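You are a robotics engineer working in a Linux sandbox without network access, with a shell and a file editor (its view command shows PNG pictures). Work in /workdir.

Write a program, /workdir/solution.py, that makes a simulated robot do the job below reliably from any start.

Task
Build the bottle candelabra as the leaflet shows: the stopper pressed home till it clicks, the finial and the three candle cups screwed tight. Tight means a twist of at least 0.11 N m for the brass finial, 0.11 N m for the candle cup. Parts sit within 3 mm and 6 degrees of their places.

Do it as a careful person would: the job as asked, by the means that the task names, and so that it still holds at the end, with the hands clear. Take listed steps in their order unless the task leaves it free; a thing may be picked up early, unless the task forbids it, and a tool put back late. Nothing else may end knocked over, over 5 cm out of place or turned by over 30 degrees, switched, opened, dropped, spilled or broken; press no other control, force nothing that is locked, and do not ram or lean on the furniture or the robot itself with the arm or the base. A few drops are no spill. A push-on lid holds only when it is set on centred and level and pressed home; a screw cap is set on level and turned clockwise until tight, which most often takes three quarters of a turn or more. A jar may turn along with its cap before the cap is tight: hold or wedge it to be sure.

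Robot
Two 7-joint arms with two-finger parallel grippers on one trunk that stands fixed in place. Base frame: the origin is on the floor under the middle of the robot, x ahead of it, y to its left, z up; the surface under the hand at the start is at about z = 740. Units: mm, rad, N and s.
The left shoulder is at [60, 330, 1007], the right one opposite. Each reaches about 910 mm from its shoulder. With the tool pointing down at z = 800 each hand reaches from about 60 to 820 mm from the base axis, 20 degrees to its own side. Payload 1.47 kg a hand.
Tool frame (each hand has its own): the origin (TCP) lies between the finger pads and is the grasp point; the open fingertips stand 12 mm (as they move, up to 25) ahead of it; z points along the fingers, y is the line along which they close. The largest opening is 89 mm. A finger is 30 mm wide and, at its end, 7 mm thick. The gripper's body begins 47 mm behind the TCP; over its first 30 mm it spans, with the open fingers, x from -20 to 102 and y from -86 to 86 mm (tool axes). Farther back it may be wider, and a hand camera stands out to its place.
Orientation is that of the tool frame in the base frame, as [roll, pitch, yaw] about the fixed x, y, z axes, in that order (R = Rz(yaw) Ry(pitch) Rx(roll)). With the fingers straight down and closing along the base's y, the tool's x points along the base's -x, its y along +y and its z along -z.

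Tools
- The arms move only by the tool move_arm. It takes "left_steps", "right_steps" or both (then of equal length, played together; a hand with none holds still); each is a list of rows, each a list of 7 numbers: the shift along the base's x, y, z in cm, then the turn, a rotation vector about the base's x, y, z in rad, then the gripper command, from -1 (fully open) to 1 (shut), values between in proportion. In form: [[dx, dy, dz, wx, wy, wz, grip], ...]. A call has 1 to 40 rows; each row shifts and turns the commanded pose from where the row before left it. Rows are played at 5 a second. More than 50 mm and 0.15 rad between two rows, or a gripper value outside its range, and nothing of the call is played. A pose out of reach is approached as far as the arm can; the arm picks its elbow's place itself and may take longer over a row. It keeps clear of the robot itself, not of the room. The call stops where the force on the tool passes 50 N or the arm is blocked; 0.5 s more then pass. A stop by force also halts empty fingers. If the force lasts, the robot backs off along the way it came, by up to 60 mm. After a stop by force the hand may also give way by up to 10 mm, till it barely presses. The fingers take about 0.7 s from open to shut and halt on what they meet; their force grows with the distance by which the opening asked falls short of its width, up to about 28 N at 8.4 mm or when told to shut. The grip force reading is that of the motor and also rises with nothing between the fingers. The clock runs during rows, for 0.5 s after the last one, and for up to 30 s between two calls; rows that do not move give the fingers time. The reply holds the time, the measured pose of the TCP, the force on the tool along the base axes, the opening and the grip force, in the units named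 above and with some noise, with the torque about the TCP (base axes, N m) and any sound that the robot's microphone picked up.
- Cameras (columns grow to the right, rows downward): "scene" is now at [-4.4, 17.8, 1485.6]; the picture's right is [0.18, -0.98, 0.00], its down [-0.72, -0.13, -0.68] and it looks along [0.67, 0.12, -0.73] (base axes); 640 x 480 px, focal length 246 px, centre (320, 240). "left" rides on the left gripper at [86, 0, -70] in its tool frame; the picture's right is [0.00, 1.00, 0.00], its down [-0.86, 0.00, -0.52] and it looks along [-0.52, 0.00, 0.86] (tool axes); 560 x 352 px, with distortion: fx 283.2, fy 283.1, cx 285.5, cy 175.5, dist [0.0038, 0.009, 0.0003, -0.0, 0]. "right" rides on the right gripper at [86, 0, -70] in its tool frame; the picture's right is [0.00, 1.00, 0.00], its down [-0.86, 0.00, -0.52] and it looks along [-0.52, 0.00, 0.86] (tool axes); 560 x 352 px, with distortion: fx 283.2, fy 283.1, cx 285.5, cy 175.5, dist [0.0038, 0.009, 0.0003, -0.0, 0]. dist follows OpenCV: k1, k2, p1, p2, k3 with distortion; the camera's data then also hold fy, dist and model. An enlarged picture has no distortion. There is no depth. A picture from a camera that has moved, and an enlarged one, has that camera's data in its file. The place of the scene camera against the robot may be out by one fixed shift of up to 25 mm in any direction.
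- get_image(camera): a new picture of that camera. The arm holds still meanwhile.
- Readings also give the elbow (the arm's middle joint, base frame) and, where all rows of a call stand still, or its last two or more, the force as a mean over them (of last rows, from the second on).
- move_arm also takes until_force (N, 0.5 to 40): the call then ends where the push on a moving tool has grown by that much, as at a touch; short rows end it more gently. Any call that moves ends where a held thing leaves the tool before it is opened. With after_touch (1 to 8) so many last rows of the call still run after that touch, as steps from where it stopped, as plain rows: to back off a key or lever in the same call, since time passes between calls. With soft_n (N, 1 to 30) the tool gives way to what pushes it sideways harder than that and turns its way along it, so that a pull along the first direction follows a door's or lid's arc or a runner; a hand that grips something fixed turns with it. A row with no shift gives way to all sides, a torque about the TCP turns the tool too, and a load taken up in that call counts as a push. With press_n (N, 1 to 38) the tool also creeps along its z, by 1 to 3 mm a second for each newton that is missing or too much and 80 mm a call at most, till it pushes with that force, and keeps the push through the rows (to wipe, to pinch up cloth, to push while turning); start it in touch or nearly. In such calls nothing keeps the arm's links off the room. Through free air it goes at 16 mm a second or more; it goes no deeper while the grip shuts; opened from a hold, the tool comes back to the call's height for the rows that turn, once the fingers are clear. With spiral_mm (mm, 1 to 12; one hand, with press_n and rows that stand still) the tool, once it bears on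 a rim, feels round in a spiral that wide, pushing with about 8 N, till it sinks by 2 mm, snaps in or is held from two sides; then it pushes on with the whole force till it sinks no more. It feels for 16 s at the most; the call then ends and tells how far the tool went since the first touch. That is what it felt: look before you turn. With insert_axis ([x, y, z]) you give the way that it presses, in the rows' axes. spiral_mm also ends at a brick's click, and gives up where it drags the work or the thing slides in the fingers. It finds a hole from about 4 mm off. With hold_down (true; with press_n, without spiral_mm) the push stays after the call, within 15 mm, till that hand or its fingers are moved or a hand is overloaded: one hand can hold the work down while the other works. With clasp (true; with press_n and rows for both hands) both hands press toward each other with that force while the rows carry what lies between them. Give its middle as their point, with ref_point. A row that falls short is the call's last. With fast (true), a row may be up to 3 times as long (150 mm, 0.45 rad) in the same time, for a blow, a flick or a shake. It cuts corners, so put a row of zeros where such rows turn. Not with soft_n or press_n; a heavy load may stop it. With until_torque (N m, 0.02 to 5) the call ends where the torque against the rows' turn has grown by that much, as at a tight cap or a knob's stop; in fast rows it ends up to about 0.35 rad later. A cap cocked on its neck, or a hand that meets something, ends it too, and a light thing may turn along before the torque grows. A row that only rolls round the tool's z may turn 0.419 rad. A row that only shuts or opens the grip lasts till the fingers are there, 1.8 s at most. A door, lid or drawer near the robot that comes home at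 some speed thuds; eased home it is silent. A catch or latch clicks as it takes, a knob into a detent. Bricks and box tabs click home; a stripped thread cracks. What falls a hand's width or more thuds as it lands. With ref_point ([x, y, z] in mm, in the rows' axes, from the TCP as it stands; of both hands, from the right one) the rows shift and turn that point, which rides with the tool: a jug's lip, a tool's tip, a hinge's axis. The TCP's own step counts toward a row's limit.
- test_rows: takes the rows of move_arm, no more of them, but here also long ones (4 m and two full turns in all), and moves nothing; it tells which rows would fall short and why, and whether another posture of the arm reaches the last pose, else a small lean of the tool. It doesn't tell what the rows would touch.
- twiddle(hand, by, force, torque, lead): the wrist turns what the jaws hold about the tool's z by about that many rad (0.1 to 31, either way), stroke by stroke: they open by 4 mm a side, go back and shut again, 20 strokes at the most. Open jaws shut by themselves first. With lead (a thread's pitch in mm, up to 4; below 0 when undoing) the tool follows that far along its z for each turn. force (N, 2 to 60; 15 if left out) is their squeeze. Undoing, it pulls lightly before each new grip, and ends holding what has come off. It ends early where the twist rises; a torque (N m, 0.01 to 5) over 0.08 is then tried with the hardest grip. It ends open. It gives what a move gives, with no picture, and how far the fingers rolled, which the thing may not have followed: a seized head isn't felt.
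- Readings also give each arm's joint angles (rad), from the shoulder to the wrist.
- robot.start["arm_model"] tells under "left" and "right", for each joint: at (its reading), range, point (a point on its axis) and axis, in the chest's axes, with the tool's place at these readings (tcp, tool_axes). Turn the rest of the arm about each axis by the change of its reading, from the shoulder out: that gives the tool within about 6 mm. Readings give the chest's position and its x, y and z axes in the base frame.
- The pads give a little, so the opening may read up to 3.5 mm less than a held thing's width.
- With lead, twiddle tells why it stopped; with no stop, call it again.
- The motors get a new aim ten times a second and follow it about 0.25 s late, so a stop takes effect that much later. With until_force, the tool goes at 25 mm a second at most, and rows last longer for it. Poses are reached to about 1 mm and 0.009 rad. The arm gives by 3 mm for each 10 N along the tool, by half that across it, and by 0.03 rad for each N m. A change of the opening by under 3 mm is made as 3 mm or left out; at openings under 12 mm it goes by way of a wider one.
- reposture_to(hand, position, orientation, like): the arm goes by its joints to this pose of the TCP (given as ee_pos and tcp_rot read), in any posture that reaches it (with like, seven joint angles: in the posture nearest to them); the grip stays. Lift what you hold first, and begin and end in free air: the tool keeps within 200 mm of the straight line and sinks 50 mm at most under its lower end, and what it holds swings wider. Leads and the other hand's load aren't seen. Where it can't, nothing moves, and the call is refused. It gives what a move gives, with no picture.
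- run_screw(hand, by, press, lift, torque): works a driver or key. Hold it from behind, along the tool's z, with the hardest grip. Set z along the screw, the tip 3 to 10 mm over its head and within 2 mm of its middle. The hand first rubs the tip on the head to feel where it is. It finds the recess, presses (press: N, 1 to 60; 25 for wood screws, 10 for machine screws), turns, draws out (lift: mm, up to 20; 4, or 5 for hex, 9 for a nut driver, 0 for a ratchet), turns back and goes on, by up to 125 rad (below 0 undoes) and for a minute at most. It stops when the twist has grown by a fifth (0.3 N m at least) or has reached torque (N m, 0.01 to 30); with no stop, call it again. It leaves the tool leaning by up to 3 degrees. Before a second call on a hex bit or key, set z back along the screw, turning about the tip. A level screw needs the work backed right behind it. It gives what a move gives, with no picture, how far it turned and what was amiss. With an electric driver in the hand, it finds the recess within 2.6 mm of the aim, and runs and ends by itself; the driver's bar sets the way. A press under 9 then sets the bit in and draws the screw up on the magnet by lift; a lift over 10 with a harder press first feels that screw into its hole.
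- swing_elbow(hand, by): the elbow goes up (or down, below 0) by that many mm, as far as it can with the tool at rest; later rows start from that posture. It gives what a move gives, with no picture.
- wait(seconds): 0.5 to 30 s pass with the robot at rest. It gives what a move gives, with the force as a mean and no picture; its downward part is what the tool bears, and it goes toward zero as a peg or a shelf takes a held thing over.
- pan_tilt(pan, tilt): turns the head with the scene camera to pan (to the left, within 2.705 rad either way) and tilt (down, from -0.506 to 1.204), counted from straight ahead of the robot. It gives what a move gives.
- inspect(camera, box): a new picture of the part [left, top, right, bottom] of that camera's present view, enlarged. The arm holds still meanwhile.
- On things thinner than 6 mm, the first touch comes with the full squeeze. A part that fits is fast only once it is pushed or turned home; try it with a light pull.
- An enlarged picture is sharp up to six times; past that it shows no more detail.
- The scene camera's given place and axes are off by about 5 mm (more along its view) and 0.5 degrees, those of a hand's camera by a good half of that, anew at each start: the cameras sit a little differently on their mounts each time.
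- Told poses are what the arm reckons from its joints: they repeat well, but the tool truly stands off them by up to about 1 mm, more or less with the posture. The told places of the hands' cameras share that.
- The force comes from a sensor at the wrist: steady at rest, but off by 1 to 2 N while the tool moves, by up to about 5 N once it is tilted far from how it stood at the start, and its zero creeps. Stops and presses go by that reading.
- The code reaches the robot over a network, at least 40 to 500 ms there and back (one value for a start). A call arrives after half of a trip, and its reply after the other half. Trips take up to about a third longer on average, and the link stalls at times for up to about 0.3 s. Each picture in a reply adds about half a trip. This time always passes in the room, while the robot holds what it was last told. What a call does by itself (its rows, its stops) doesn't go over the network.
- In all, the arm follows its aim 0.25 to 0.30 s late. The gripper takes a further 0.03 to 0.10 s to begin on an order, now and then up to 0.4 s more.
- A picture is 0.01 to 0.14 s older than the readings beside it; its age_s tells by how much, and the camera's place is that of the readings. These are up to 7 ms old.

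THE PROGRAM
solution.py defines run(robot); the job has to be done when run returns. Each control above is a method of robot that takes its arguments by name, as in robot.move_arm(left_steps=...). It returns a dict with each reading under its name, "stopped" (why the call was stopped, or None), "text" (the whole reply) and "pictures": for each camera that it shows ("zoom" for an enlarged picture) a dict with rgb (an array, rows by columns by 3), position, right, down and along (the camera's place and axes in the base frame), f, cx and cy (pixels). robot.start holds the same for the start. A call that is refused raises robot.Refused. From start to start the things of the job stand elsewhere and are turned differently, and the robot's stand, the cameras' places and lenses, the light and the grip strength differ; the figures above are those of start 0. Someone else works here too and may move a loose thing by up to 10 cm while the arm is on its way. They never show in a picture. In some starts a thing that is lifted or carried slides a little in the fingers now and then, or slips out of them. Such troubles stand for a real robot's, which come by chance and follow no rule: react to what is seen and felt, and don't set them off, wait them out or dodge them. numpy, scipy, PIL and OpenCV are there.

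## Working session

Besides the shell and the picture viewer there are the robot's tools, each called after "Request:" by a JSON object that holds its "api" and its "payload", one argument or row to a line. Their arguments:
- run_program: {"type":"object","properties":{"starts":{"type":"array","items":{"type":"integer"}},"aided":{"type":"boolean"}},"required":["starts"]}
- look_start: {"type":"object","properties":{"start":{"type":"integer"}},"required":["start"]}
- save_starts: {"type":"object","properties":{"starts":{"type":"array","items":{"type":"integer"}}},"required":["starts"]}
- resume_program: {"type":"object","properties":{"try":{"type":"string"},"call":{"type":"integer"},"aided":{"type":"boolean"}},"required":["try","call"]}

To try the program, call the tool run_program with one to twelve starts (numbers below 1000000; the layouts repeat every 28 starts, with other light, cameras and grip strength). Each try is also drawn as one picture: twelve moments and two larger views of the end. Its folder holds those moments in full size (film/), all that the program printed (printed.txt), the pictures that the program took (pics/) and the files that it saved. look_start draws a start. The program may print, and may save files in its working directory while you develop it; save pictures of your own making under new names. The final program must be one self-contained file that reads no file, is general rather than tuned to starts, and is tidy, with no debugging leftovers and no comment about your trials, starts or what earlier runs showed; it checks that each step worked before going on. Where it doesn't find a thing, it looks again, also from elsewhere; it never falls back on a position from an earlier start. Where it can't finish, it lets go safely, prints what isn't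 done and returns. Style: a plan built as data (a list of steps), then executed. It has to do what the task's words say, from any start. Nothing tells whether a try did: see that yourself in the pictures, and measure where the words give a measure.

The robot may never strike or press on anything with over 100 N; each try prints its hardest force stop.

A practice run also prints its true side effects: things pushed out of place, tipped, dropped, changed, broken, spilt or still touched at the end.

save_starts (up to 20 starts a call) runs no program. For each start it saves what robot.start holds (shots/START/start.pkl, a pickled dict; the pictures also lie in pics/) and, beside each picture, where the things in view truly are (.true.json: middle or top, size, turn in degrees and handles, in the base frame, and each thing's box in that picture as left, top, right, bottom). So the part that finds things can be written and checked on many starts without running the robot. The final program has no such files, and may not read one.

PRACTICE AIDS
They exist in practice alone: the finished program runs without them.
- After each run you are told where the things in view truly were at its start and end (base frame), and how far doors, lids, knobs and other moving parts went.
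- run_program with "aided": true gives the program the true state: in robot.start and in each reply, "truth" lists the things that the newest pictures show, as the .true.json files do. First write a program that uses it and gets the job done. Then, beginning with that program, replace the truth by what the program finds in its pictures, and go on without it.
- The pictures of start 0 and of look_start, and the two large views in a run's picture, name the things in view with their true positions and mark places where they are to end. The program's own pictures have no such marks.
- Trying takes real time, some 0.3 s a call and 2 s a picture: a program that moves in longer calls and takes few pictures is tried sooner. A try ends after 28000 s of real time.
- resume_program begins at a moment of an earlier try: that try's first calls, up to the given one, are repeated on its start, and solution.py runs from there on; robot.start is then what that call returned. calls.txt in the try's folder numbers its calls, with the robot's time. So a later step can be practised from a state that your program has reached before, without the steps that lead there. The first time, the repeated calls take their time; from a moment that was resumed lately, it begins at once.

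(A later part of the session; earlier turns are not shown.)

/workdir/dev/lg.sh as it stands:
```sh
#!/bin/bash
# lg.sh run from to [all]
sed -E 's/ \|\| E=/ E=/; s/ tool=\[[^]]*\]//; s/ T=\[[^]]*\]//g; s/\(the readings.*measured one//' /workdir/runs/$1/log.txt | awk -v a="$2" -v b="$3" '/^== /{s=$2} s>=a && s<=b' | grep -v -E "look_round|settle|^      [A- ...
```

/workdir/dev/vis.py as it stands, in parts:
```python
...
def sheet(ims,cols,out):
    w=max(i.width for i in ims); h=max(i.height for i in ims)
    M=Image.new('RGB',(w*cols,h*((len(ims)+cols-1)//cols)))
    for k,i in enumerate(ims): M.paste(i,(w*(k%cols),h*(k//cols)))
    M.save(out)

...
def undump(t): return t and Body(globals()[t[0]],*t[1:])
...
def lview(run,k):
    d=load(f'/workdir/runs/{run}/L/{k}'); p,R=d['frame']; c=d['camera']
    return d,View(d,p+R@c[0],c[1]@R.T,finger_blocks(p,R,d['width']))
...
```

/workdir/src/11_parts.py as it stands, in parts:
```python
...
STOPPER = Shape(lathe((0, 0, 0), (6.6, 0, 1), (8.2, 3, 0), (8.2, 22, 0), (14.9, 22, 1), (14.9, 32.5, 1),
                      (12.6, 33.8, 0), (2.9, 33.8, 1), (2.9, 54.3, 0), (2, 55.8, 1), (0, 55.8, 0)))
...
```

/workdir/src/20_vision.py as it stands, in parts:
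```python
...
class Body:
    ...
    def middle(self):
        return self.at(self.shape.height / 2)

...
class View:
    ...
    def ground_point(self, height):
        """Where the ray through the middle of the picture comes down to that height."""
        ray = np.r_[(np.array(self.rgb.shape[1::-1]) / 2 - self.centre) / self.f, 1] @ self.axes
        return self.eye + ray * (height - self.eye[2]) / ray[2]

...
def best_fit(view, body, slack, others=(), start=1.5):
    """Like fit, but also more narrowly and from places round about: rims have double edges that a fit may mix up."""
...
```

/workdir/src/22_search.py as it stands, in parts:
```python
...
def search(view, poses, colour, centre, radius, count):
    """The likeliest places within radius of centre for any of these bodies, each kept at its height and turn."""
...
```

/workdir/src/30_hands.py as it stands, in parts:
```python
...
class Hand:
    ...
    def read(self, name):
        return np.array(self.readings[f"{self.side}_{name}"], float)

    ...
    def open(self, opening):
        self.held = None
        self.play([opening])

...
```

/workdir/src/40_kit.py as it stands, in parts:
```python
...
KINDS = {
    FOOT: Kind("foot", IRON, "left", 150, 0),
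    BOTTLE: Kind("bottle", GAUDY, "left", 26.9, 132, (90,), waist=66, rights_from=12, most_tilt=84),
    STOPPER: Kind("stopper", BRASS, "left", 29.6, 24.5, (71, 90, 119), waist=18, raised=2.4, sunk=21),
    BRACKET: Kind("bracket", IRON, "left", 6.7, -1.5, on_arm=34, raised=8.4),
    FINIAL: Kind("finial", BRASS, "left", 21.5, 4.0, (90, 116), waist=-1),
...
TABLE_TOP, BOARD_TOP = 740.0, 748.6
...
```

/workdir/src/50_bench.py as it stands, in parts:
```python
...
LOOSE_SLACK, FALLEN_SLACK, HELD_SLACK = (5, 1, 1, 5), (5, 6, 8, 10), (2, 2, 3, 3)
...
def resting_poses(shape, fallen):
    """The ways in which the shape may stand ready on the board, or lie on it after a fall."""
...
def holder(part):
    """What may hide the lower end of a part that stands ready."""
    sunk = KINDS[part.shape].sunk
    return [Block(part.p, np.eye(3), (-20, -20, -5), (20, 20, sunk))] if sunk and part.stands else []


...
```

View /workdir/runs/035_start21/film.png

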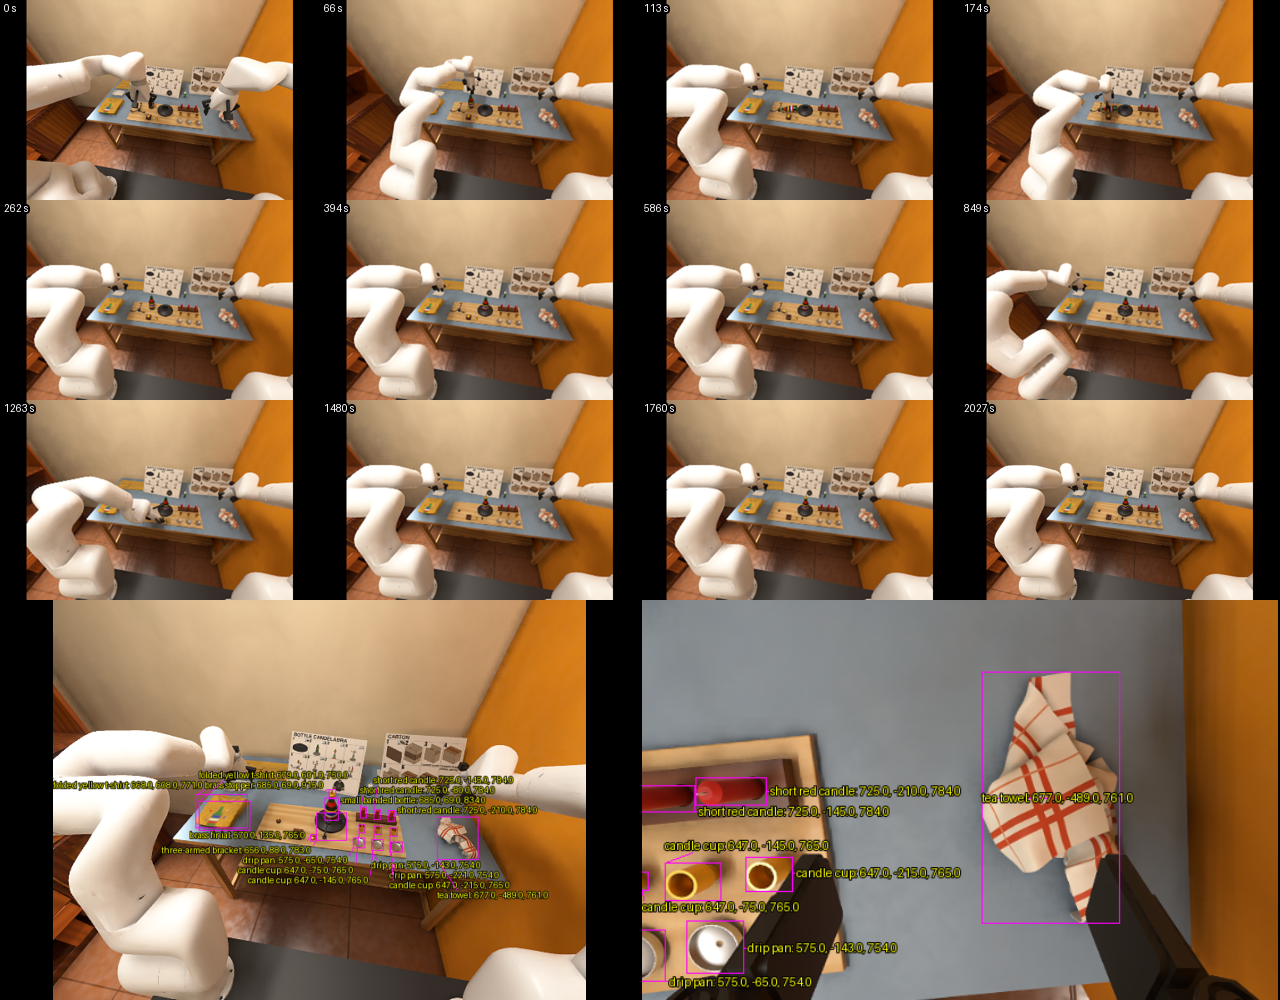

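```bash
cd /workdir && grep -n "BRACKET" runs/035_start21/log.txt | cut -c1-170 | head -20; awk '/L29 /,/L33 /' runs/035_start21/log.txt | grep -v "^      " | sed -E 's/ \|\|.*//; s/ T=\[[^]]*\]//' | cut -c1-200;  awk '/L38 /,/L39 /' runs/035_start21/log.txt | grep -v "^      " | sed -E 's/ \|\|.*//; s/ T=\[[^]]*\]//' | cut -c1-200
```

```text
23:      BRACKET m=0.94 p=[645.2 315.2 756.7] lean=0 yaw=0 | true [645 315] z[756 794] yaw -90.0 tilt 0
68:      BRACKET m=0.93 p=[645.0 315.1 756.5] lean=0 yaw=-0 | true [645 315] z[756 794] yaw -90.0 tilt 0
123:      BRACKET m=0.94 p=[644.6 315.3 756.6] lean=0 yaw=-0 | true [645 315] z[756 794] yaw -90.0 tilt 0
188:      BRACKET m=0.96 p=[642.2 316.2 756.7] lean=0 yaw=0 | true [645 315] z[756 794] yaw -90.0 tilt 0
237:      BRACKET m=0.95 p=[644.7 315.4 756.3] lean=0 yaw=-1 | true [645 315] z[756 794] yaw -91.0 tilt 0
   L29 look_over STOPPER m=0.91 p=[624.9 233.3 755.6] d=[-1.7 -0.7 3.2] lean=70.4 yaw=74.9 tool=[-3.6 25.6 111.4] | true [633 259] z[737 794] yaw -26.0 tilt 71
   SURVEY (S20) cpu 115
#188 [603] _play l17 p=[632.2 259.4 824.7] e=[0.3 0.7 -0.4] az=49.7/50 t=0.2 F=[-0.2 -0.1 0.3] w=71.0  
#189 [604] swing_elbow left p=[632.2 259.4 824.9] E=[242 252 1229] q=[0.53 0.57 -0.47 1.76 0.31 0.89 0.79] None
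   L30 pick_up STOPPER m=0.89 p=[625.1 233.7 755.4] d=[0.2 0.3 0.1] lean=70.7 yaw=74.8 tool=[-24.6 11.4 69.3] | true [633 259] z[737 794] yaw -26.0 tilt 71
#191 [608] _play l1 p=[632.0 258.7 825.3] e=[-0.1 -0.3 0.2] az=49.6/50 t=-0.1 F=[-0.1 -0.2 0.0] w=71.0  
#192 [610] _play l1 p=[632.1 259.3 825.2] e=[-0.0 0.3 0.1] az=49.7/50 t=0.2 F=[-0.1 -0.3 -0.1] w=71.0  
#193 [613] _play l11 p=[632.1 258.4 774.5] e=[-0.0 -0.6 -0.6] az=49.6/50 t=-0.3 F=[-0.1 -0.4 0.3] w=71.0  
   L31 pick_up STOPPER m=0.87 p=[625.0 233.3 754.8] d=[-0.1 -0.4 -0.6] lean=71.0 yaw=75.0 tool=[-23.6 10.9 19.8] | true [633 259] z[737 794] yaw -26.0 tilt 71
#195 [621] _play l1 p=[629.5 261.4 775.0] e=[-2.6 2.4 -0.1] az=50.7/50 t=-0.5 F=[-5.7 2.4 2.7] w=38.9  
#196 [622] _play l3 p=[631.6 258.7 824.1] e=[-0.5 -0.3 -1.0] az=49.6/50 t=-0.4 F=[-0.2 -0.1 -1.5] w=35.3   | true [636 260] z[787 839] yaw -30.0 tilt 73
   L32 fetch STOPPER m=0.47 FAIL p=[619.8 238.2 800.8] d=[3.3 2.0 -3.1] lean=66.7 yaw=48.8 tool=[-23.1 4.3 23.5] | true [636 260] z[787 839] yaw -30.0 tilt 73
#198 [634] _play l21 p=[560.5 35.2 807.3] e=[-0.2 -0.2 -0.0] az=-10.5/-10 t=67.6 F=[-0.4 1.5 0.8] w=30.7   | true [576 32] z[767 836] yaw -133.0 tilt 35
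#199 [636] swing_elbow left p=[560.4 34.8 807.3] E=[178 102 1158] q=[1.18 0.87 -0.41 2.29 0.60 -0.97 0.26] None
#200 [639] _play l13 p=[560.7 36.0 781.4] e=[-0.0 0.6 0.1] az=-10.4/-10 t=68.1 F=[-0.7 1.5 0.8] w=30.7   | true [577 33] z[741 810] yaw -133.0 tilt 36
#201 [641] _play l1 p=[560.7 36.2 781.4] e=[-0.0 0.8 0.1] az=-10.4/-10 t=68.1 F=[-0.7 1.5 0.7] w=42.2  
#202 [648] _play l26 p=[570.3 30.5 847.1] e=[0.3 -0.1 -0.4] az=-97.2/-97 t=0.2 F=[-0.1 -0.2 0.3] w=53.1  
#203 [649] swing_elbow left p=[570.1 30.7 847.9] E=[256 282 1226] q=[0.12 0.58 0.50 1.67 -0.33 0.97 -0.96] None
   L33 pick_up STOPPER m=0.18 FAIL p=[569.2 30.7 748.6] d=[-0.7 0.1 -0.0] lean=0.1 yaw=-11.1 tool=[-0.3 1.0 99.3] | true [558 39] z[742 785] yaw -139.0 tilt 92
   L38 pick_up STOPPER m=0.92 p=[575.8 16.6 764.6] d=[0.3 -0.2 -0.3] lean=92.3 yaw=-48.8 tool=[-24.2 -0.7 73.4] | true [558 39] z[742 785] yaw -139.0 tilt 92
#251 [836] _play l1 p=[545.4 51.7 826.5] e=[-0.3 -1.0 0.7] az=-50.0/-50 t=55.1 F=[-1.1 1.3 1.1] w=54.1  
#252 [838] _play l1 p=[545.1 52.6 825.4] e=[-0.6 -0.1 -0.4] az=-49.9/-50 t=54.8 F=[-0.8 1.5 1.0] w=54.1  
#253 [839] _play l1 p=[546.4 53.0 825.3] e=[0.7 0.3 -0.5] az=-50.4/-50 t=55.1 F=[-1.2 1.4 1.2] w=54.1  
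#254 [840] _play l1 p=[544.8 52.6 826.1] e=[-0.9 -0.1 0.3] az=-50.0/-50 t=55.0 F=[-0.9 1.1 1.1] w=54.1  
#255 [842] _play l11 p=[546.3 52.0 796.2] e=[0.6 -0.7 20.4] az=-50.0/-50 t=55.1 F=[-0.8 1.5 1.1] w=54.1 row 9 (left hand): the force on the tool changed by as much as was asked; the c 
#256 [844] _play l9 p=[545.5 52.0 795.0] e=[-0.2 -0.7 19.2] az=-50.2/-50 t=54.9 F=[-0.9 1.4 1.2] w=54.1 row 4 (left hand): the force on the tool changed by as much as was asked; the c 
   MISHAP something is in the way to the stopper
#257 [846] _play l3 p=[545.3 52.5 845.5] e=[-0.2 0.5 0.5] az=-50.1/-50 t=54.9 F=[-1.0 1.5 1.5] w=54.1  
#258 [850] _play l14 p=[680.5 471.2 959.8] e=[0.5 1.2 -0.2] az=12.9/13 t=25.0 F=[-0.1 0.5 -0.1] w=54.1  
#259 [851] swing_elbow left p=[680.7 470.4 960.1] E=[181 404 1268] q=[-0.75 0.34 0.58 1.85 -0.33 0.59 0.22] None
#260 [853] reposture_to left p=[679.7 470.2 960.3] E=[191 353 1273] q=[-0.14 0.29 -0.09 1.86 0.04 0.56 -0.02] None
#261 [857] _play l15 p=[622.9 61.5 1007.5] e=[0.5 -0.6 -0.2] az=7.1/7 t=42.1 F=[-0.3 0.8 0.3] w=88.8  
   L39 look_over STOPPER m=0.39 FAIL p=[683.7 70.1 888.7] d=[-0.2 0.0 1.7] lean=0.1 yaw=0.0 tool=[-34.1 -0.6 129.3] | true [558 39] z[742 785] yaw -139.0 tilt 92
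```

```bash
cd /workdir && W=190 dev/lg.sh 035_start22 5 5 | grep -v "swing_elbow\|_play\|look_over PAN\|^      " | head -42; grep "_play" runs/035_start22/log.txt | awk '{match($0,/F=\[[^]]*\]/); s=substr($0,RSTART+3,RLENGTH-4); split(s,a," "); f=sqrt(a[1]^2+a[2]^2+a[3]^2); if(f>6) print}' | sed -E 's/ \|\|.*//; s/ T=\[[^]]*\]//' | cut -c1-170
```

```text
== 5 set the bracket on the stopper (call 269, t 758)
   L52 pick_up BRACKET m=0.94 p=[645.1 317.5 755.9] d=[1.6 4.7 -0.3] lean=0.3 yaw=0.3 | true [646 316] z[756 794] yaw -90.0 tilt 0
   L53 pick_up BRACKET m=0.85 p=[645.5 317.2 756.4] d=[0.5 -0.3 0.4] lean=0.2 yaw=0.3 | true [646 316] z[756 794] yaw -90.0 tilt 0
   DROP in row 6 of 12 at [648.7 136.9 983.0]
   MISHAP the part slipped out of the fingers
   L54 look_over BRACKET m=0.29 FAIL p=[683.6 70.2 921.3] d=[-0.3 -0.3 0.5] lean=0.0 yaw=40.7 | true [656 154] z[738 823] yaw -107.0 tilt 14
   L55 look_over BRACKET m=0.27 FAIL p=[683.8 71.3 921.0] d=[-0.2 0.8 0.2] lean=0.0 yaw=56.1 | true [656 154] z[738 823] yaw -107.0 tilt 14
   L56 look_over FINIAL m=0.88 p=[705.5 210.1 748.6] d=[3.6 0.3 0.3] lean=0.3 yaw=0.0 | true [705 212] z[749 781] yaw -43.0 tilt 0
   L57 look_over BRACKET m=0.90 p=[657.1 147.9 759.6] d=[-0.4 -0.2 4.3] lean=15.0 yaw=104.0 | true [656 154] z[738 823] yaw -107.0 tilt 14
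   SURVEY (S20) cpu 42
   L58 pick_up BRACKET m=0.83 p=[658.3 148.2 760.5] d=[1.3 0.2 -0.7] lean=15.2 yaw=104.7 | true [656 154] z[738 823] yaw -107.0 tilt 14
   L59 pick_up BRACKET m=0.80 p=[658.0 148.2 760.0] d=[-0.3 -0.0 -0.4] lean=15.0 yaw=104.6 | true [656 154] z[738 823] yaw -107.0 tilt 14
   L60 fetch BRACKET m=0.89 p=[657.5 148.1 809.5] d=[0.3 0.0 -0.0] lean=15.0 yaw=104.6 | true [657 154] z[788 872] yaw -106.0 tilt 14
   L61 pick_up FINIAL m=0.95 p=[704.8 212.2 748.8] d=[-0.7 2.1 0.1] lean=0.4 yaw=-0.0 | true [705 212] z[749 781] yaw -43.0 tilt 0
   L62 pick_up FINIAL m=0.90 p=[705.2 212.2 748.2] d=[0.4 -0.1 -0.6] lean=0.6 yaw=-0.0 | true [705 212] z[749 781] yaw -43.0 tilt 0
   L63 fetch FINIAL m=0.86 p=[704.2 212.0 798.6] d=[-0.7 -0.3 -0.1] lean=0.7 yaw=-0.0 | true [704 212] z[799 831] yaw -44.0 tilt 0
   L64 pick_up BRACKET m=0.52 FAIL p=[658.0 152.4 748.4] d=[0.5 1.5 -0.2] lean=0.5 yaw=104.5 | true [656 156] z[743 801] yaw -104.0 tilt 9
   MISHAP the bracket is not where it was seen
   L65 look_over BRACKET m=0.25 FAIL p=[682.9 71.4 921.2] d=[-1.0 1.0 0.4] lean=0.0 yaw=94.6 | true [656 156] z[743 801] yaw -104.0 tilt 9
   L66 look_over BRACKET m=0.28 FAIL p=[683.9 70.1 920.7] d=[-0.1 -0.4 -0.1] lean=0.0 yaw=30.5 | true [656 156] z[743 801] yaw -104.0 tilt 9
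   L67 look_over FINIAL m=0.88 p=[703.9 211.2 748.1] d=[2.9 1.7 -0.2] lean=0.4 yaw=0.0 | true [704 211] z[749 781] yaw -44.0 tilt 0
   L68 look_over BRACKET m=0.91 p=[656.9 155.2 750.3] d=[3.5 1.1 -10.6] lean=8.6 yaw=106.3 | true [656 156] z[743 801] yaw -104.0 tilt 9
   SURVEY (S24) cpu 32
   L69 pick_up FINIAL m=0.94 p=[704.1 211.2 748.8] d=[0.1 -0.1 0.2] lean=0.3 yaw=0.1 | true [704 211] z[749 781] yaw -44.0 tilt 0
   L70 pick_up FINIAL m=0.93 p=[704.3 211.4 748.6] d=[0.3 0.3 -0.2] lean=0.3 yaw=0.1 | true [704 211] z[749 781] yaw -44.0 tilt 0
   L71 fetch FINIAL m=0.90 p=[704.3 211.4 798.8] d=[-0.2 -0.1 -0.2] lean=0.5 yaw=0.1 | true [704 211] z[799 831] yaw -44.0 tilt 0
   L72 pick_up BRACKET m=0.77 p=[659.3 154.8 751.1] d=[2.4 -0.4 -0.4] lean=9.1 yaw=106.9 | true [656 156] z[743 801] yaw -104.0 tilt 9
   L73 pick_up BRACKET m=0.76 p=[658.7 154.5 750.9] d=[-0.7 -0.3 -0.2] lean=9.4 yaw=106.7 | true [656 156] z[743 801] yaw -104.0 tilt 9
   L74 fetch BRACKET m=0.78 p=[660.0 156.2 798.9] d=[0.5 2.1 -1.3] lean=5.4 yaw=107.6 | true [658 157] z[796 844] yaw -102.0 tilt 5
   L75 pick_up BRACKET m=0.93 p=[566.9 31.5 748.1] d=[-2.7 0.9 -0.5] lean=0.3 yaw=-169.0 | true [568 32] z[748 786] yaw -19.0 tilt 0
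   L76 pick_up BRACKET m=0.81 p=[566.9 31.6 748.2] d=[-0.0 0.1 0.1] lean=0.4 yaw=-169.1 | true [568 32] z[748 786] yaw -19.0 tilt 0
   DROP in row 8 of 22 at [576.5 62.9 961.1]
   MISHAP the part slipped out of the fingers
   L77 look_over BRACKET m=0.28 FAIL p=[683.9 71.5 920.4] d=[-0.1 1.0 -0.4] lean=0.0 yaw=30.9 | true [578 47] z[748 786] yaw -10.0 tilt 0
   L78 look_over BRACKET m=0.28 FAIL p=[683.4 70.2 921.3] d=[-0.5 -0.3 0.5] lean=0.0 yaw=99.7 | true [578 47] z[748 786] yaw -10.0 tilt 0
   L79 look_over BRACKET m=0.96 p=[576.4 46.5 747.4] d=[0.4 -0.3 -5.3] lean=0.5 yaw=79.8 | true [578 47] z[748 786] yaw -10.0 tilt 0
   L80 look_over FINIAL m=0.90 p=[703.5 209.6 748.2] d=[3.1 0.5 -0.1] lean=0.4 yaw=0.1 | true [704 211] z[749 781] yaw -44.0 tilt 0
   SURVEY (S28) cpu 53
   L81 pick_up BRACKET m=0.83 p=[578.2 48.3 748.6] d=[1.8 1.8 -0.1] lean=0.2 yaw=80.3 | true [578 47] z[748 786] yaw -10.0 tilt 0
   L82 pick_up BRACKET m=0.70 p=[578.1 47.9 748.5] d=[-0.1 -0.4 -0.1] lean=0.3 yaw=80.6 | true [578 47] z[748 786] yaw -10.0 tilt 0
   L83 fetch BRACKET m=0.84 p=[577.9 48.1 797.6] d=[0.2 0.2 -0.2] lean=0.1 yaw=80.7 | true [577 47] z[797 836] yaw -10.0 tilt 0
   L84 pick_up BRACKET m=0.92 p=[577.6 46.5 748.0] d=[-1.1 -1.2 -0.6] lean=0.5 yaw=80.4 | true [578 47] z[748 786] yaw -10.0 tilt 0
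#202 [615] _play l1 p=[610.9 186.6 776.0] e=[-1.1 -6.6 1.3] az=-36.4/-36 t=0.1 F=[-3.0 -6.7 2.0] w=31.2  
#263 [751] _play l2 p=[686.5 71.0 947.3] e=[0.6 0.2 2.9] az=-59.5/-60 t=0.4 F=[-1.8 0.1 8.0] w=13.2  
#264 [752] _play l2 p=[686.3 71.1 947.3] e=[0.4 0.3 5.9] az=-59.5/-60 t=0.7 F=[-1.3 -0.3 11.6] w=13.2  
#265 [753] _play l2 p=[686.5 71.0 947.2] e=[0.6 0.2 8.8] az=-59.5/-60 t=0.7 F=[-2.2 0.1 14.8] w=13.2  
#266 [754] _play l2 p=[686.8 70.9 947.2] e=[0.9 0.1 11.8] az=-59.5/-60 t=0.8 F=[-3.1 0.5 18.2] w=13.2  
#267 [755] _play l2 p=[687.2 71.0 947.0] e=[1.3 0.2 14.6] az=-59.5/-60 t=0.9 F=[-4.0 0.8 21.7] w=13.7  
#268 [756] _play l2 p=[686.8 70.9 946.2] e=[0.9 0.1 16.8] az=-59.5/-60 t=1.0 F=[-4.3 1.1 24.3] w=13.7  heard: snap 
```

```bash
cd /workdir && cat > /tmp/s24.py <<'E'
exec(open('/workdir/dev/vis.py').read())
run='035_start24'; ims=[]
for k in (13,14,17,18,21,22):
    d,v=lview(run,f'S{k}'); built=[undump(b) for b in d['built']]; v.screens+=built
    ims.append(Image.fromarray(d['rgb']))
    poses=resting_poses(STOPPER,True)
    g=search(v,poses,KINDS[STOPPER].colour,v.ground_point(BOARD_TOP),330,8)
    print(k,[(np.round(b.middle[:2]).tolist(),round(b.lean),round(b.match,2),round(best_fit(v,b,FALLEN_SLACK,holder(b),start=3).match,2)) for b in g])
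sheet(ims,2,'/tmp/m.png')
E
python3 /tmp/s24.py
```

```text
13 [([741.0, 511.0], 119, 0.32, 0.56), ([754.0, 541.0], 119, 0.31, 0.39), ([572.0, 575.0], 119, 0.26, 0.3), ([571.0, 551.0], 119, 0.25, 0.38), ([576.0, 524.0], 0, 0.25, 0.33), ([753.0, 532.0], 71, 0.25, 0.4), ([574.0, 534.0], 0, 0.22, 0.27), ([574.0, 564.0], 71, 0.21, 0.2)]
14 [([652.0, -81.0], 119, 0.5, 0.48), ([652.0, -72.0], 119, 0.43, 0.54), ([650.0, -142.0], 119, 0.39, 0.56), ([566.0, 139.0], 0, 0.32, 0.6), ([655.0, -89.0], 71, 0.28, 0.42), ([659.0, -99.0], 119, 0.25, 0.57), ([644.0, -59.0], 0, 0.24, 0.44), ([644.0, -72.0], 119, 0.23, 0.5)]
17 [([1044.0, 523.0], 119, 0.28, 0.45), ([1082.0, 356.0], 119, 0.27, 0.25), ([1046.0, 357.0], 119, 0.27, 0.4), ([970.0, 612.0], 119, 0.27, 0.55), ([1032.0, 609.0], 119, 0.27, 0.42), ([1119.0, 614.0], 90, 0.26, 0.43), ([1080.0, 339.0], 90, 0.26, 0.6), ([975.0, 361.0], 119, 0.26, 0.31)]
18 [([648.0, -82.0], 71, 0.46, 0.49), ([651.0, -71.0], 119, 0.38, 0.47), ([650.0, -94.0], 90, 0.3, 0.46), ([651.0, -104.0], 119, 0.26, 0.5), ([653.0, -62.0], 119, 0.22, 0.52), ([717.0, 150.0], 71, 0.21, 0.49), ([736.0, 150.0], 119, 0.2, 0.53), ([726.0, 166.0], 71, 0.2, 0.65)]
21 [([467.0, 455.0], 119, 0.29, 0.38), ([571.0, 576.0], 119, 0.28, 0.38), ([467.0, 440.0], 119, 0.27, 0.42), ([571.0, 524.0], 0, 0.24, 0.27), ([558.0, 556.0], 119, 0.23, 0.43), ([574.0, 549.0], 119, 0.23, 0.28), ([574.0, 585.0], 90, 0.23, 0.38), ([558.0, 532.0], 119, 0.23, 0.42)]
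22 [([653.0, -84.0], 119, 0.45, 0.48), ([643.0, -73.0], 119, 0.4, 0.36), ([658.0, -91.0], 90, 0.34, 0.4), ([667.0, -102.0], 119, 0.34, 0.45), ([465.0, -53.0], 90, 0.28, 0.34), ([465.0, -38.0], 119, 0.27, 0.31), ([465.0, -71.0], 119, 0.27, 0.37), ([652.0, -76.0], 90, 0.27, 0.44)]
```

View /tmp/m.png

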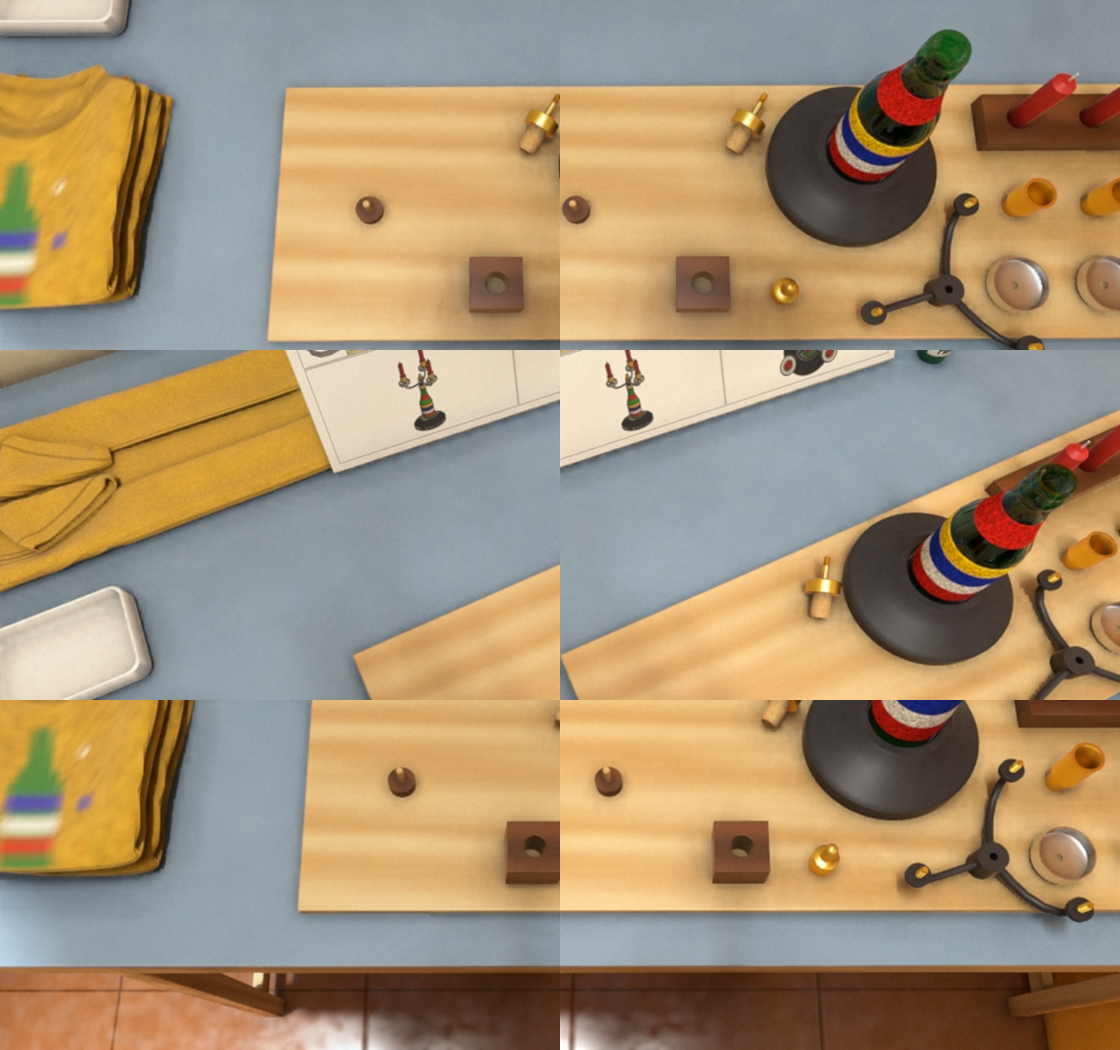

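```bash
cd /workdir && wc -l src/* && cat src/00_head.py src/10_shapes.py src/11_parts.py
```

```text
   40 src/00_head.py
   92 src/10_shapes.py
   35 src/11_parts.py
  227 src/20_vision.py
   59 src/22_search.py
   40 src/28_arm.py
  279 src/30_hands.py
   65 src/40_kit.py
  306 src/50_bench.py
  293 src/55_handling.py
  212 src/60_job.py
   45 src/70_plan.py
 1693 total
"""Builds the bottle candelabra of the leaflet.

Every part is a turned body of known profile. It is found by laying that
profile's edges over a picture, first in a coarse search and then in a
least-squares fit. PLAN, at the end of the file, lists the steps.
Units are mm, degrees, N and N m unless a name says otherwise.
"""
from dataclasses import dataclass, field, replace
from functools import cache
from itertools import islice, product

import cv2
import numpy as np
from scipy.ndimage import maximum_filter1d
from scipy.spatial.distance import cdist
from scipy.spatial.transform import Rotation

UP = np.array([0.0, 0.0, 1.0])


def heading(azimuth):
    return np.stack([np.cos(np.radians(azimuth)), np.sin(np.radians(azimuth)), 0.0 * azimuth], -1)


def unit(v):
    return v / np.maximum(np.linalg.norm(v, axis=-1, keepdims=True), 1e-9)


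def turn(axis, degrees):
    return Rotation.from_rotvec(np.radians(degrees) * unit(np.asarray(axis, float))).as_matrix()


def level(v):
    return np.array([v[0], v[1], 0.0])


def wrap(degrees, period=360.0):
    return (degrees + period / 2) % period - period / 2


# ---------------------------------------------------------------- the parts' shapes

class Shape:
    """A set of cone rings. A profile runs from the bottom, up the outside, to the inside.

    Its points are (radius, height, drawn); drawn says whether the circle
    there shows as a line even where it isn't part of the contour.
    core holds points inside the shape, hoops the circles (centre, axis, radius) that cover it.
    """

    def __init__(self, *solids):
        rings, corners = [], []
        for profile, origin, axis in solids:
            axis = unit(np.asarray(axis, float))
            points = np.array(profile, float)
            normals = unit(np.diff(points[:, :2], axis=0))[:, ::-1] * [1, -1]
            for (r0, z0, _), (r1, z1, _) in zip(points, points[1:]):
                rings.append([*origin, *axis, r0, z0, r1, z1 if z1 != z0 else z0 + 0.02])
            for point, before, after in zip(points[1:], normals, normals[1:]):
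                corners.append([*origin, *axis, *point, *before, *after])
        self.rings, self.corners = np.array(rings), np.array(corners)
        self.core = self.rings[:, :3] + self.rings[:, 3:6] * self.rings[:, [7, 9]].mean(1, keepdims=True)
        self.core += 0.3 * self.rings[:, [6, 8]].sum(1, keepdims=True) * heading(137 * np.arange(len(rings)))
        which, share = spread_over(np.abs(self.rings[:, 9] - self.rings[:, 7]) / 8)
        which = np.r_[which, np.tile(np.arange(len(rings)), 2)]
        share = np.r_[share[:, 0], np.repeat([0, 1], len(rings))][:, None]
        r, z = np.split((1 - share) * self.rings[which, 6:8] + share * self.rings[which, 8:], 2, axis=1)
        origins, axes = self.rings[which, :3], self.rings[which, 3:6]
        self.hoops = np.unique(np.c_[origins + z * axes, axes, r], axis=0)
        self.height = float(self.hoops[:, 2].max())
        self.radius = float((np.hypot(*self.hoops[:, :2].T) + self.hoops[:, 6]).max())

    def outline(self, eye, spacing):
        """Points, tangents and outward normals of the lines that an eye may see."""
        return [np.concatenate(pair) for pair in zip(self.circles(eye, spacing), self.flanks(eye, spacing))]

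    def circles(self, eye, spacing):
        which, share = spread_over(np.maximum(2, 2 * np.pi * self.corners[:, 6] / spacing))
        origin, axis, r, z, drawn, before, after = np.split(self.corners[which], [3, 6, 7, 8, 9, 11], axis=1)
        u = unit(np.cross(axis, [0.6, 0.8, 0.0]))
        out = np.cos(2 * np.pi * share) * u + np.sin(2 * np.pi * share) * np.cross(axis, u)
        points = origin + z * axis + r * out
        before, after = (n[:, :1] * out + n[:, 1:] * axis for n in (before, after))
        facing = [(n * (eye - points)).sum(1) > 0 for n in (before, after)]
        keep = (facing[0] != facing[1]) | (facing[0] & (drawn[:, 0] > 0))
        return points[keep], np.cross(axis, out)[keep], unit(before + after)[keep]

    def flanks(self, eye, spacing):
        origin, axis, r0, z0, r1, z1 = np.split(np.tile(self.rings, (2, 1)), [3, 6, 7, 8, 9], axis=1)
        side = np.repeat([[-1], [1]], len(self.rings), axis=0)
        length = np.hypot(r1 - r0, z1 - z0)
        nr, nz = (z1 - z0) / length, (r0 - r1) / length
        height = ((eye - origin) * axis).sum(1, keepdims=True)
        aside = eye - origin - height * axis
        cosine = (r0 - nz * (height - z0) / nr) / (np.linalg.norm(aside, axis=1, keepdims=True) + 1e-6)
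        out = cosine * unit(aside) + side * np.sqrt(np.maximum(1 - cosine ** 2, 0)) * np.cross(axis, unit(aside))
        start, along = origin + z0 * axis + r0 * out, (r1 - r0) * out + (z1 - z0) * axis
        seen = np.linalg.norm(np.cross(along, unit(eye - start)), axis=1) / spacing
        which, share = spread_over(np.where((nr[:, 0] > 0.05) & (np.abs(cosine[:, 0]) < 1), seen + 0.7, 0))
        return start[which] + share * along[which], unit(along)[which], (nr * out + nz * axis)[which]

    def hides(self, points, eye):
        """For each point: does the shape lie between it and the eye?"""
        origin, axis = self.rings[:, :3], self.rings[:, 3:6]
        r0, z0, r1, z1 = self.rings[:, 6:].T
        slope = (r1 - r0) / (z1 - z0)
        ray, far = unit(eye - points), np.linalg.norm(eye - points, axis=1, keepdims=True)
        start = points[:, None] - origin
        z, dz = (start * axis).sum(2), ray @ axis.T
        r, dr = r0 + slope * (z - z0), slope * dz
        a = 1 - dz ** 2 - dr ** 2
        b = (start * ray[:, None]).sum(2) - z * dz - r * dr
        root = b ** 2 - a * ((start ** 2).sum(2) - z ** 2 - r ** 2)
        hit = np.zeros(root.shape, bool)
        for sign in (-1, 1):
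            t = (-b + sign * np.sqrt(np.maximum(root, 0))) / np.where(a == 0, 1e-12, a)
            share = (z + t * dz - z0) / (z1 - z0)
            hit |= (root > 0) & (t > 0.1) & (t < far) & (share >= 0) & (share <= 1)
        return hit.any(1)


def spread_over(counts):
    """Indices repeated by their counts, and for each its even share of the way from 0 to 1."""
    counts = counts.astype(int)
    which = np.repeat(np.arange(len(counts)), counts)
    return which, ((np.arange(len(which)) - (np.cumsum(counts) - counts)[which] + 0.5) / counts[which])[:, None]


def lathe(*profile, at=(0, 0, 0), axis=(0, 0, 1)):
    return profile, at, axis


def bracket_shape():
    solids = [lathe((3.6, 0, 0), (12.6, 0, 1), (12.6, 16, 1), (3.6, 16, 1), (3.6, 0, 0))]
    bends = [(11, 9), (28, 5.2), (44, 4.1), (59, 6.1), (68.5, 13), (ARM, 21)]
    for arm in map(heading, (0, 120, 240)):
        knots = [r * arm + z * UP for r, z in bends]
        for a, b in zip(knots, knots[1:]):
            solids.append(lathe((3.3, 0, 0), (3.3, np.linalg.norm(b - a), 0), at=a, axis=b - a))
        solids.append(lathe(*STUD_PROFILE, at=ARM * arm))
    return Shape(*solids)


ARM = 72.0
STUD_PROFILE = (3.3, 20, 0), (10, 25.5, 0), (10, 28, 1), (2.9, 28, 1), (2.9, 35.6, 0), (2, 37, 1), (0, 37, 0)
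STUD = Shape(lathe(*STUD_PROFILE))
FOOT = Shape(lathe((0, 0, 0), (74.8, 0, 1), (74.9, 11.9, 0), (70.5, 16.4, 0), (46.5, 23, 0), (38, 35.1, 1),
                   (31.4, 35.1, 1), (29.6, 33.4, 0), (29.6, 10.4, 1), (0, 10.4, 0)))
BOTTLE = Shape(lathe((0, 0, 0), (26.5, 0, 0), (28.9, 4.4, 0), (29.2, 31.6, 1), (29.3, 45.7, 1), (29.3, 58.1, 1),
                     (29.4, 74, 1), (28.9, 86.7, 1), (25.8, 96, 0), (21.4, 104, 1), (15, 122.6, 1), (12.3, 133.4, 0),
                     (13.7, 136.3, 0), (13.7, 140.5, 0), (12.1, 143.4, 0), (13.1, 147.2, 0), (11.7, 150, 0),
                     (0, 150, 0)))
STOPPER = Shape(lathe((0, 0, 0), (6.6, 0, 1), (8.2, 3, 0), (8.2, 22, 0), (14.9, 22, 1), (14.9, 32.5, 1),
                      (12.6, 33.8, 0), (2.9, 33.8, 1), (2.9, 54.3, 0), (2, 55.8, 1), (0, 55.8, 0)))
BRACKET = bracket_shape()
FINIAL = Shape(lathe((0, 0, 0), (9, 0, 1), (11.2, 1.8, 0), (11, 14.2, 1), (7.9, 16, 0), (5.5, 16.2, 1),
                     (6.5, 21.8, 0), (4.9, 28.2, 0), (0, 32.2, 0)))
PAN = Shape(lathe((3.5, 0, 0), (20.9, 0, 1), (23.9, 3.3, 0), (23.9, 10.8, 1), (22.6, 10.8, 1), (22.6, 4, 0),
                  (19.5, 2.2, 0), (3.5, 2.2, 1), (3.5, 0, 0)))
CUP = Shape(lathe((0, 0, 0), (8.9, 0, 1), (9.2, 7.2, 0), (12.9, 12.5, 1), (12.9, 30.5, 0), (13.5, 33.4, 1),
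                  (10.9, 33.4, 1), (9.8, 31, 0), (9.7, 13.6, 1), (0, 13.6, 0)))
CANDLE = Shape(lathe((0, 0, 0), (8, 0, 1), (9.3, 2, 0), (9.3, 66.4, 1), (4.5, 70.1, 0), (0.7, 70.6, 0),
                     (0.7, 77.2, 1), (0, 77.2, 0)))
FINGER_EDGES = [((-11, -0.15, -0.7), (11, -0.15, -0.7)), ((-15.1, 0, -33), (-15.1, 0, -4)),
                ((15.1, 7.05, -16), (15.1, 7.05, -3)), ((15, 2.3, -1.3), (15, 6.3, -1.3))]
```

```bash
cd /workdir && cat src/22_search.py && cat /tmp/s24.py
```

```text
def edge_field(view, blur):
    """Per pixel, the direction of the edges nearby, as the cosine and sine of twice their normal's angle."""
    smooth = cv2.GaussianBlur(view.channels, (0, 0), max(0.3, blur / 2.5))
    gx, gy = (cv2.Sobel(smooth, -1, *order, scale=max(1.4, blur) / 8) for order in ((1, 0), (0, 1)))
    xx, yy, xy = ((a * b).sum(2) for a, b in ((gx, gx), (gy, gy), (gx, gy)))
    directions = np.dstack([xx - yy, 2 * xy]) / (xx + yy + (2.5 * FAINT_EDGE) ** 2)[..., None]
    return cv2.GaussianBlur(directions, (0, 0), max(0.6, blur / 2.5))


def colour_mask(view, colour):
    hsv = cv2.cvtColor(view.rgb / 255, cv2.COLOR_RGB2HSV)
    hsv[..., 0] = wrap(hsv[..., 0])
    return ((hsv >= colour[0]) & (hsv <= colour[1])).all(2).astype(np.float32)


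def search(view, poses, colour, centre, radius, count):
    """The likeliest places within radius of centre for any of these bodies, each kept at its height and turn."""
    centre = np.array([*centre[:2], poses[0].middle[2]])
    step = float(np.clip(poses[0].shape.radius / 9, 1.6, 3.5))
    size = float(np.clip(view.pixel_size(centre), 0.15, 1.5))
    directions, mask = edge_field(view, step / size), colour_mask(view, colour)
    half = int(min(radius, 0.15 * view.f * size, 40 * step) / step) + 1
    offsets = step * np.mgrid[-half:half + 1, -half:half + 1, :1].reshape(3, -1).T
    pitch = (2 * half + 1) * step
    rings = int(radius / pitch + 0.5)
    found = []
    for tile in centre + pitch * np.mgrid[-rings:rings + 1, -rings:rings + 1, :1].reshape(3, -1).T:
        grid = tile + offsets
        grid = grid[view.inside(view.project(grid)) & (np.linalg.norm(grid - centre, axis=1) < radius)]
        for screen in view.screens:
            grid = grid[~screen.hides(grid, view.eye)]
        for pose in poses if len(grid) else ():
            shifts = (grid - pose.middle) * [1, 1, 0]
            core = pose.p + pose.shape.core @ pose.R.T
            shares = sample(mask, view.project(core + shifts[:, None]), cv2.BORDER_CONSTANT).mean(1)
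            shifts, shares = shifts[shares > 0.35], shares[shares > 0.35]
            if not len(shifts):
                continue
            body = replace(pose, p=pose.p + shifts.mean(0))
            own, normals = view.lines(body, spacing=max(4.0, 2 * step / size), whole=True)
            twice = np.c_[normals[:, 0] ** 2 - normals[:, 1] ** 2, 2 * normals[:, 0] * normals[:, 1]]
            pixels = view.project(pose.p + own @ pose.R.T + shifts[:, None])
            scores = (sample(directions, pixels, cv2.BORDER_CONSTANT) * twice).sum(2).mean(1) * np.sqrt(shares)
            for _ in range(3):
                best = scores.argmax()
                found.append(replace(pose, p=pose.p + shifts[best], match=float(scores[best])))
                scores[np.linalg.norm(shifts - shifts[best], axis=1) < 6 * step] = -1
    return apart([body for body in found if body.match > 0.12], 5 * step)[:count]


def apart(bodies, least):
    """The bodies, best match first, without those that lie nearer than least to a better one."""
    kept = []
    for body in sorted(bodies, key=lambda b: -b.match):
        if all(np.linalg.norm(level(body.middle - other.middle)) > least for other in kept):
            kept.append(body)
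    return kept


exec(open('/workdir/dev/vis.py').read())
run='035_start24'; ims=[]
for k in (13,14,17,18,21,22):
    d,v=lview(run,f'S{k}'); built=[undump(b) for b in d['built']]; v.screens+=built
    ims.append(Image.fromarray(d['rgb']))
    poses=resting_poses(STOPPER,True)
    g=search(v,poses,KINDS[STOPPER].colour,v.ground_point(BOARD_TOP),330,8)
    print(k,[(np.round(b.middle[:2]).tolist(),round(b.lean),round(b.match,2),round(best_fit(v,b,FALLEN_SLACK,holder(b),start=3).match,2)) for b in g])
sheet(ims,2,'/tmp/m.png')
```

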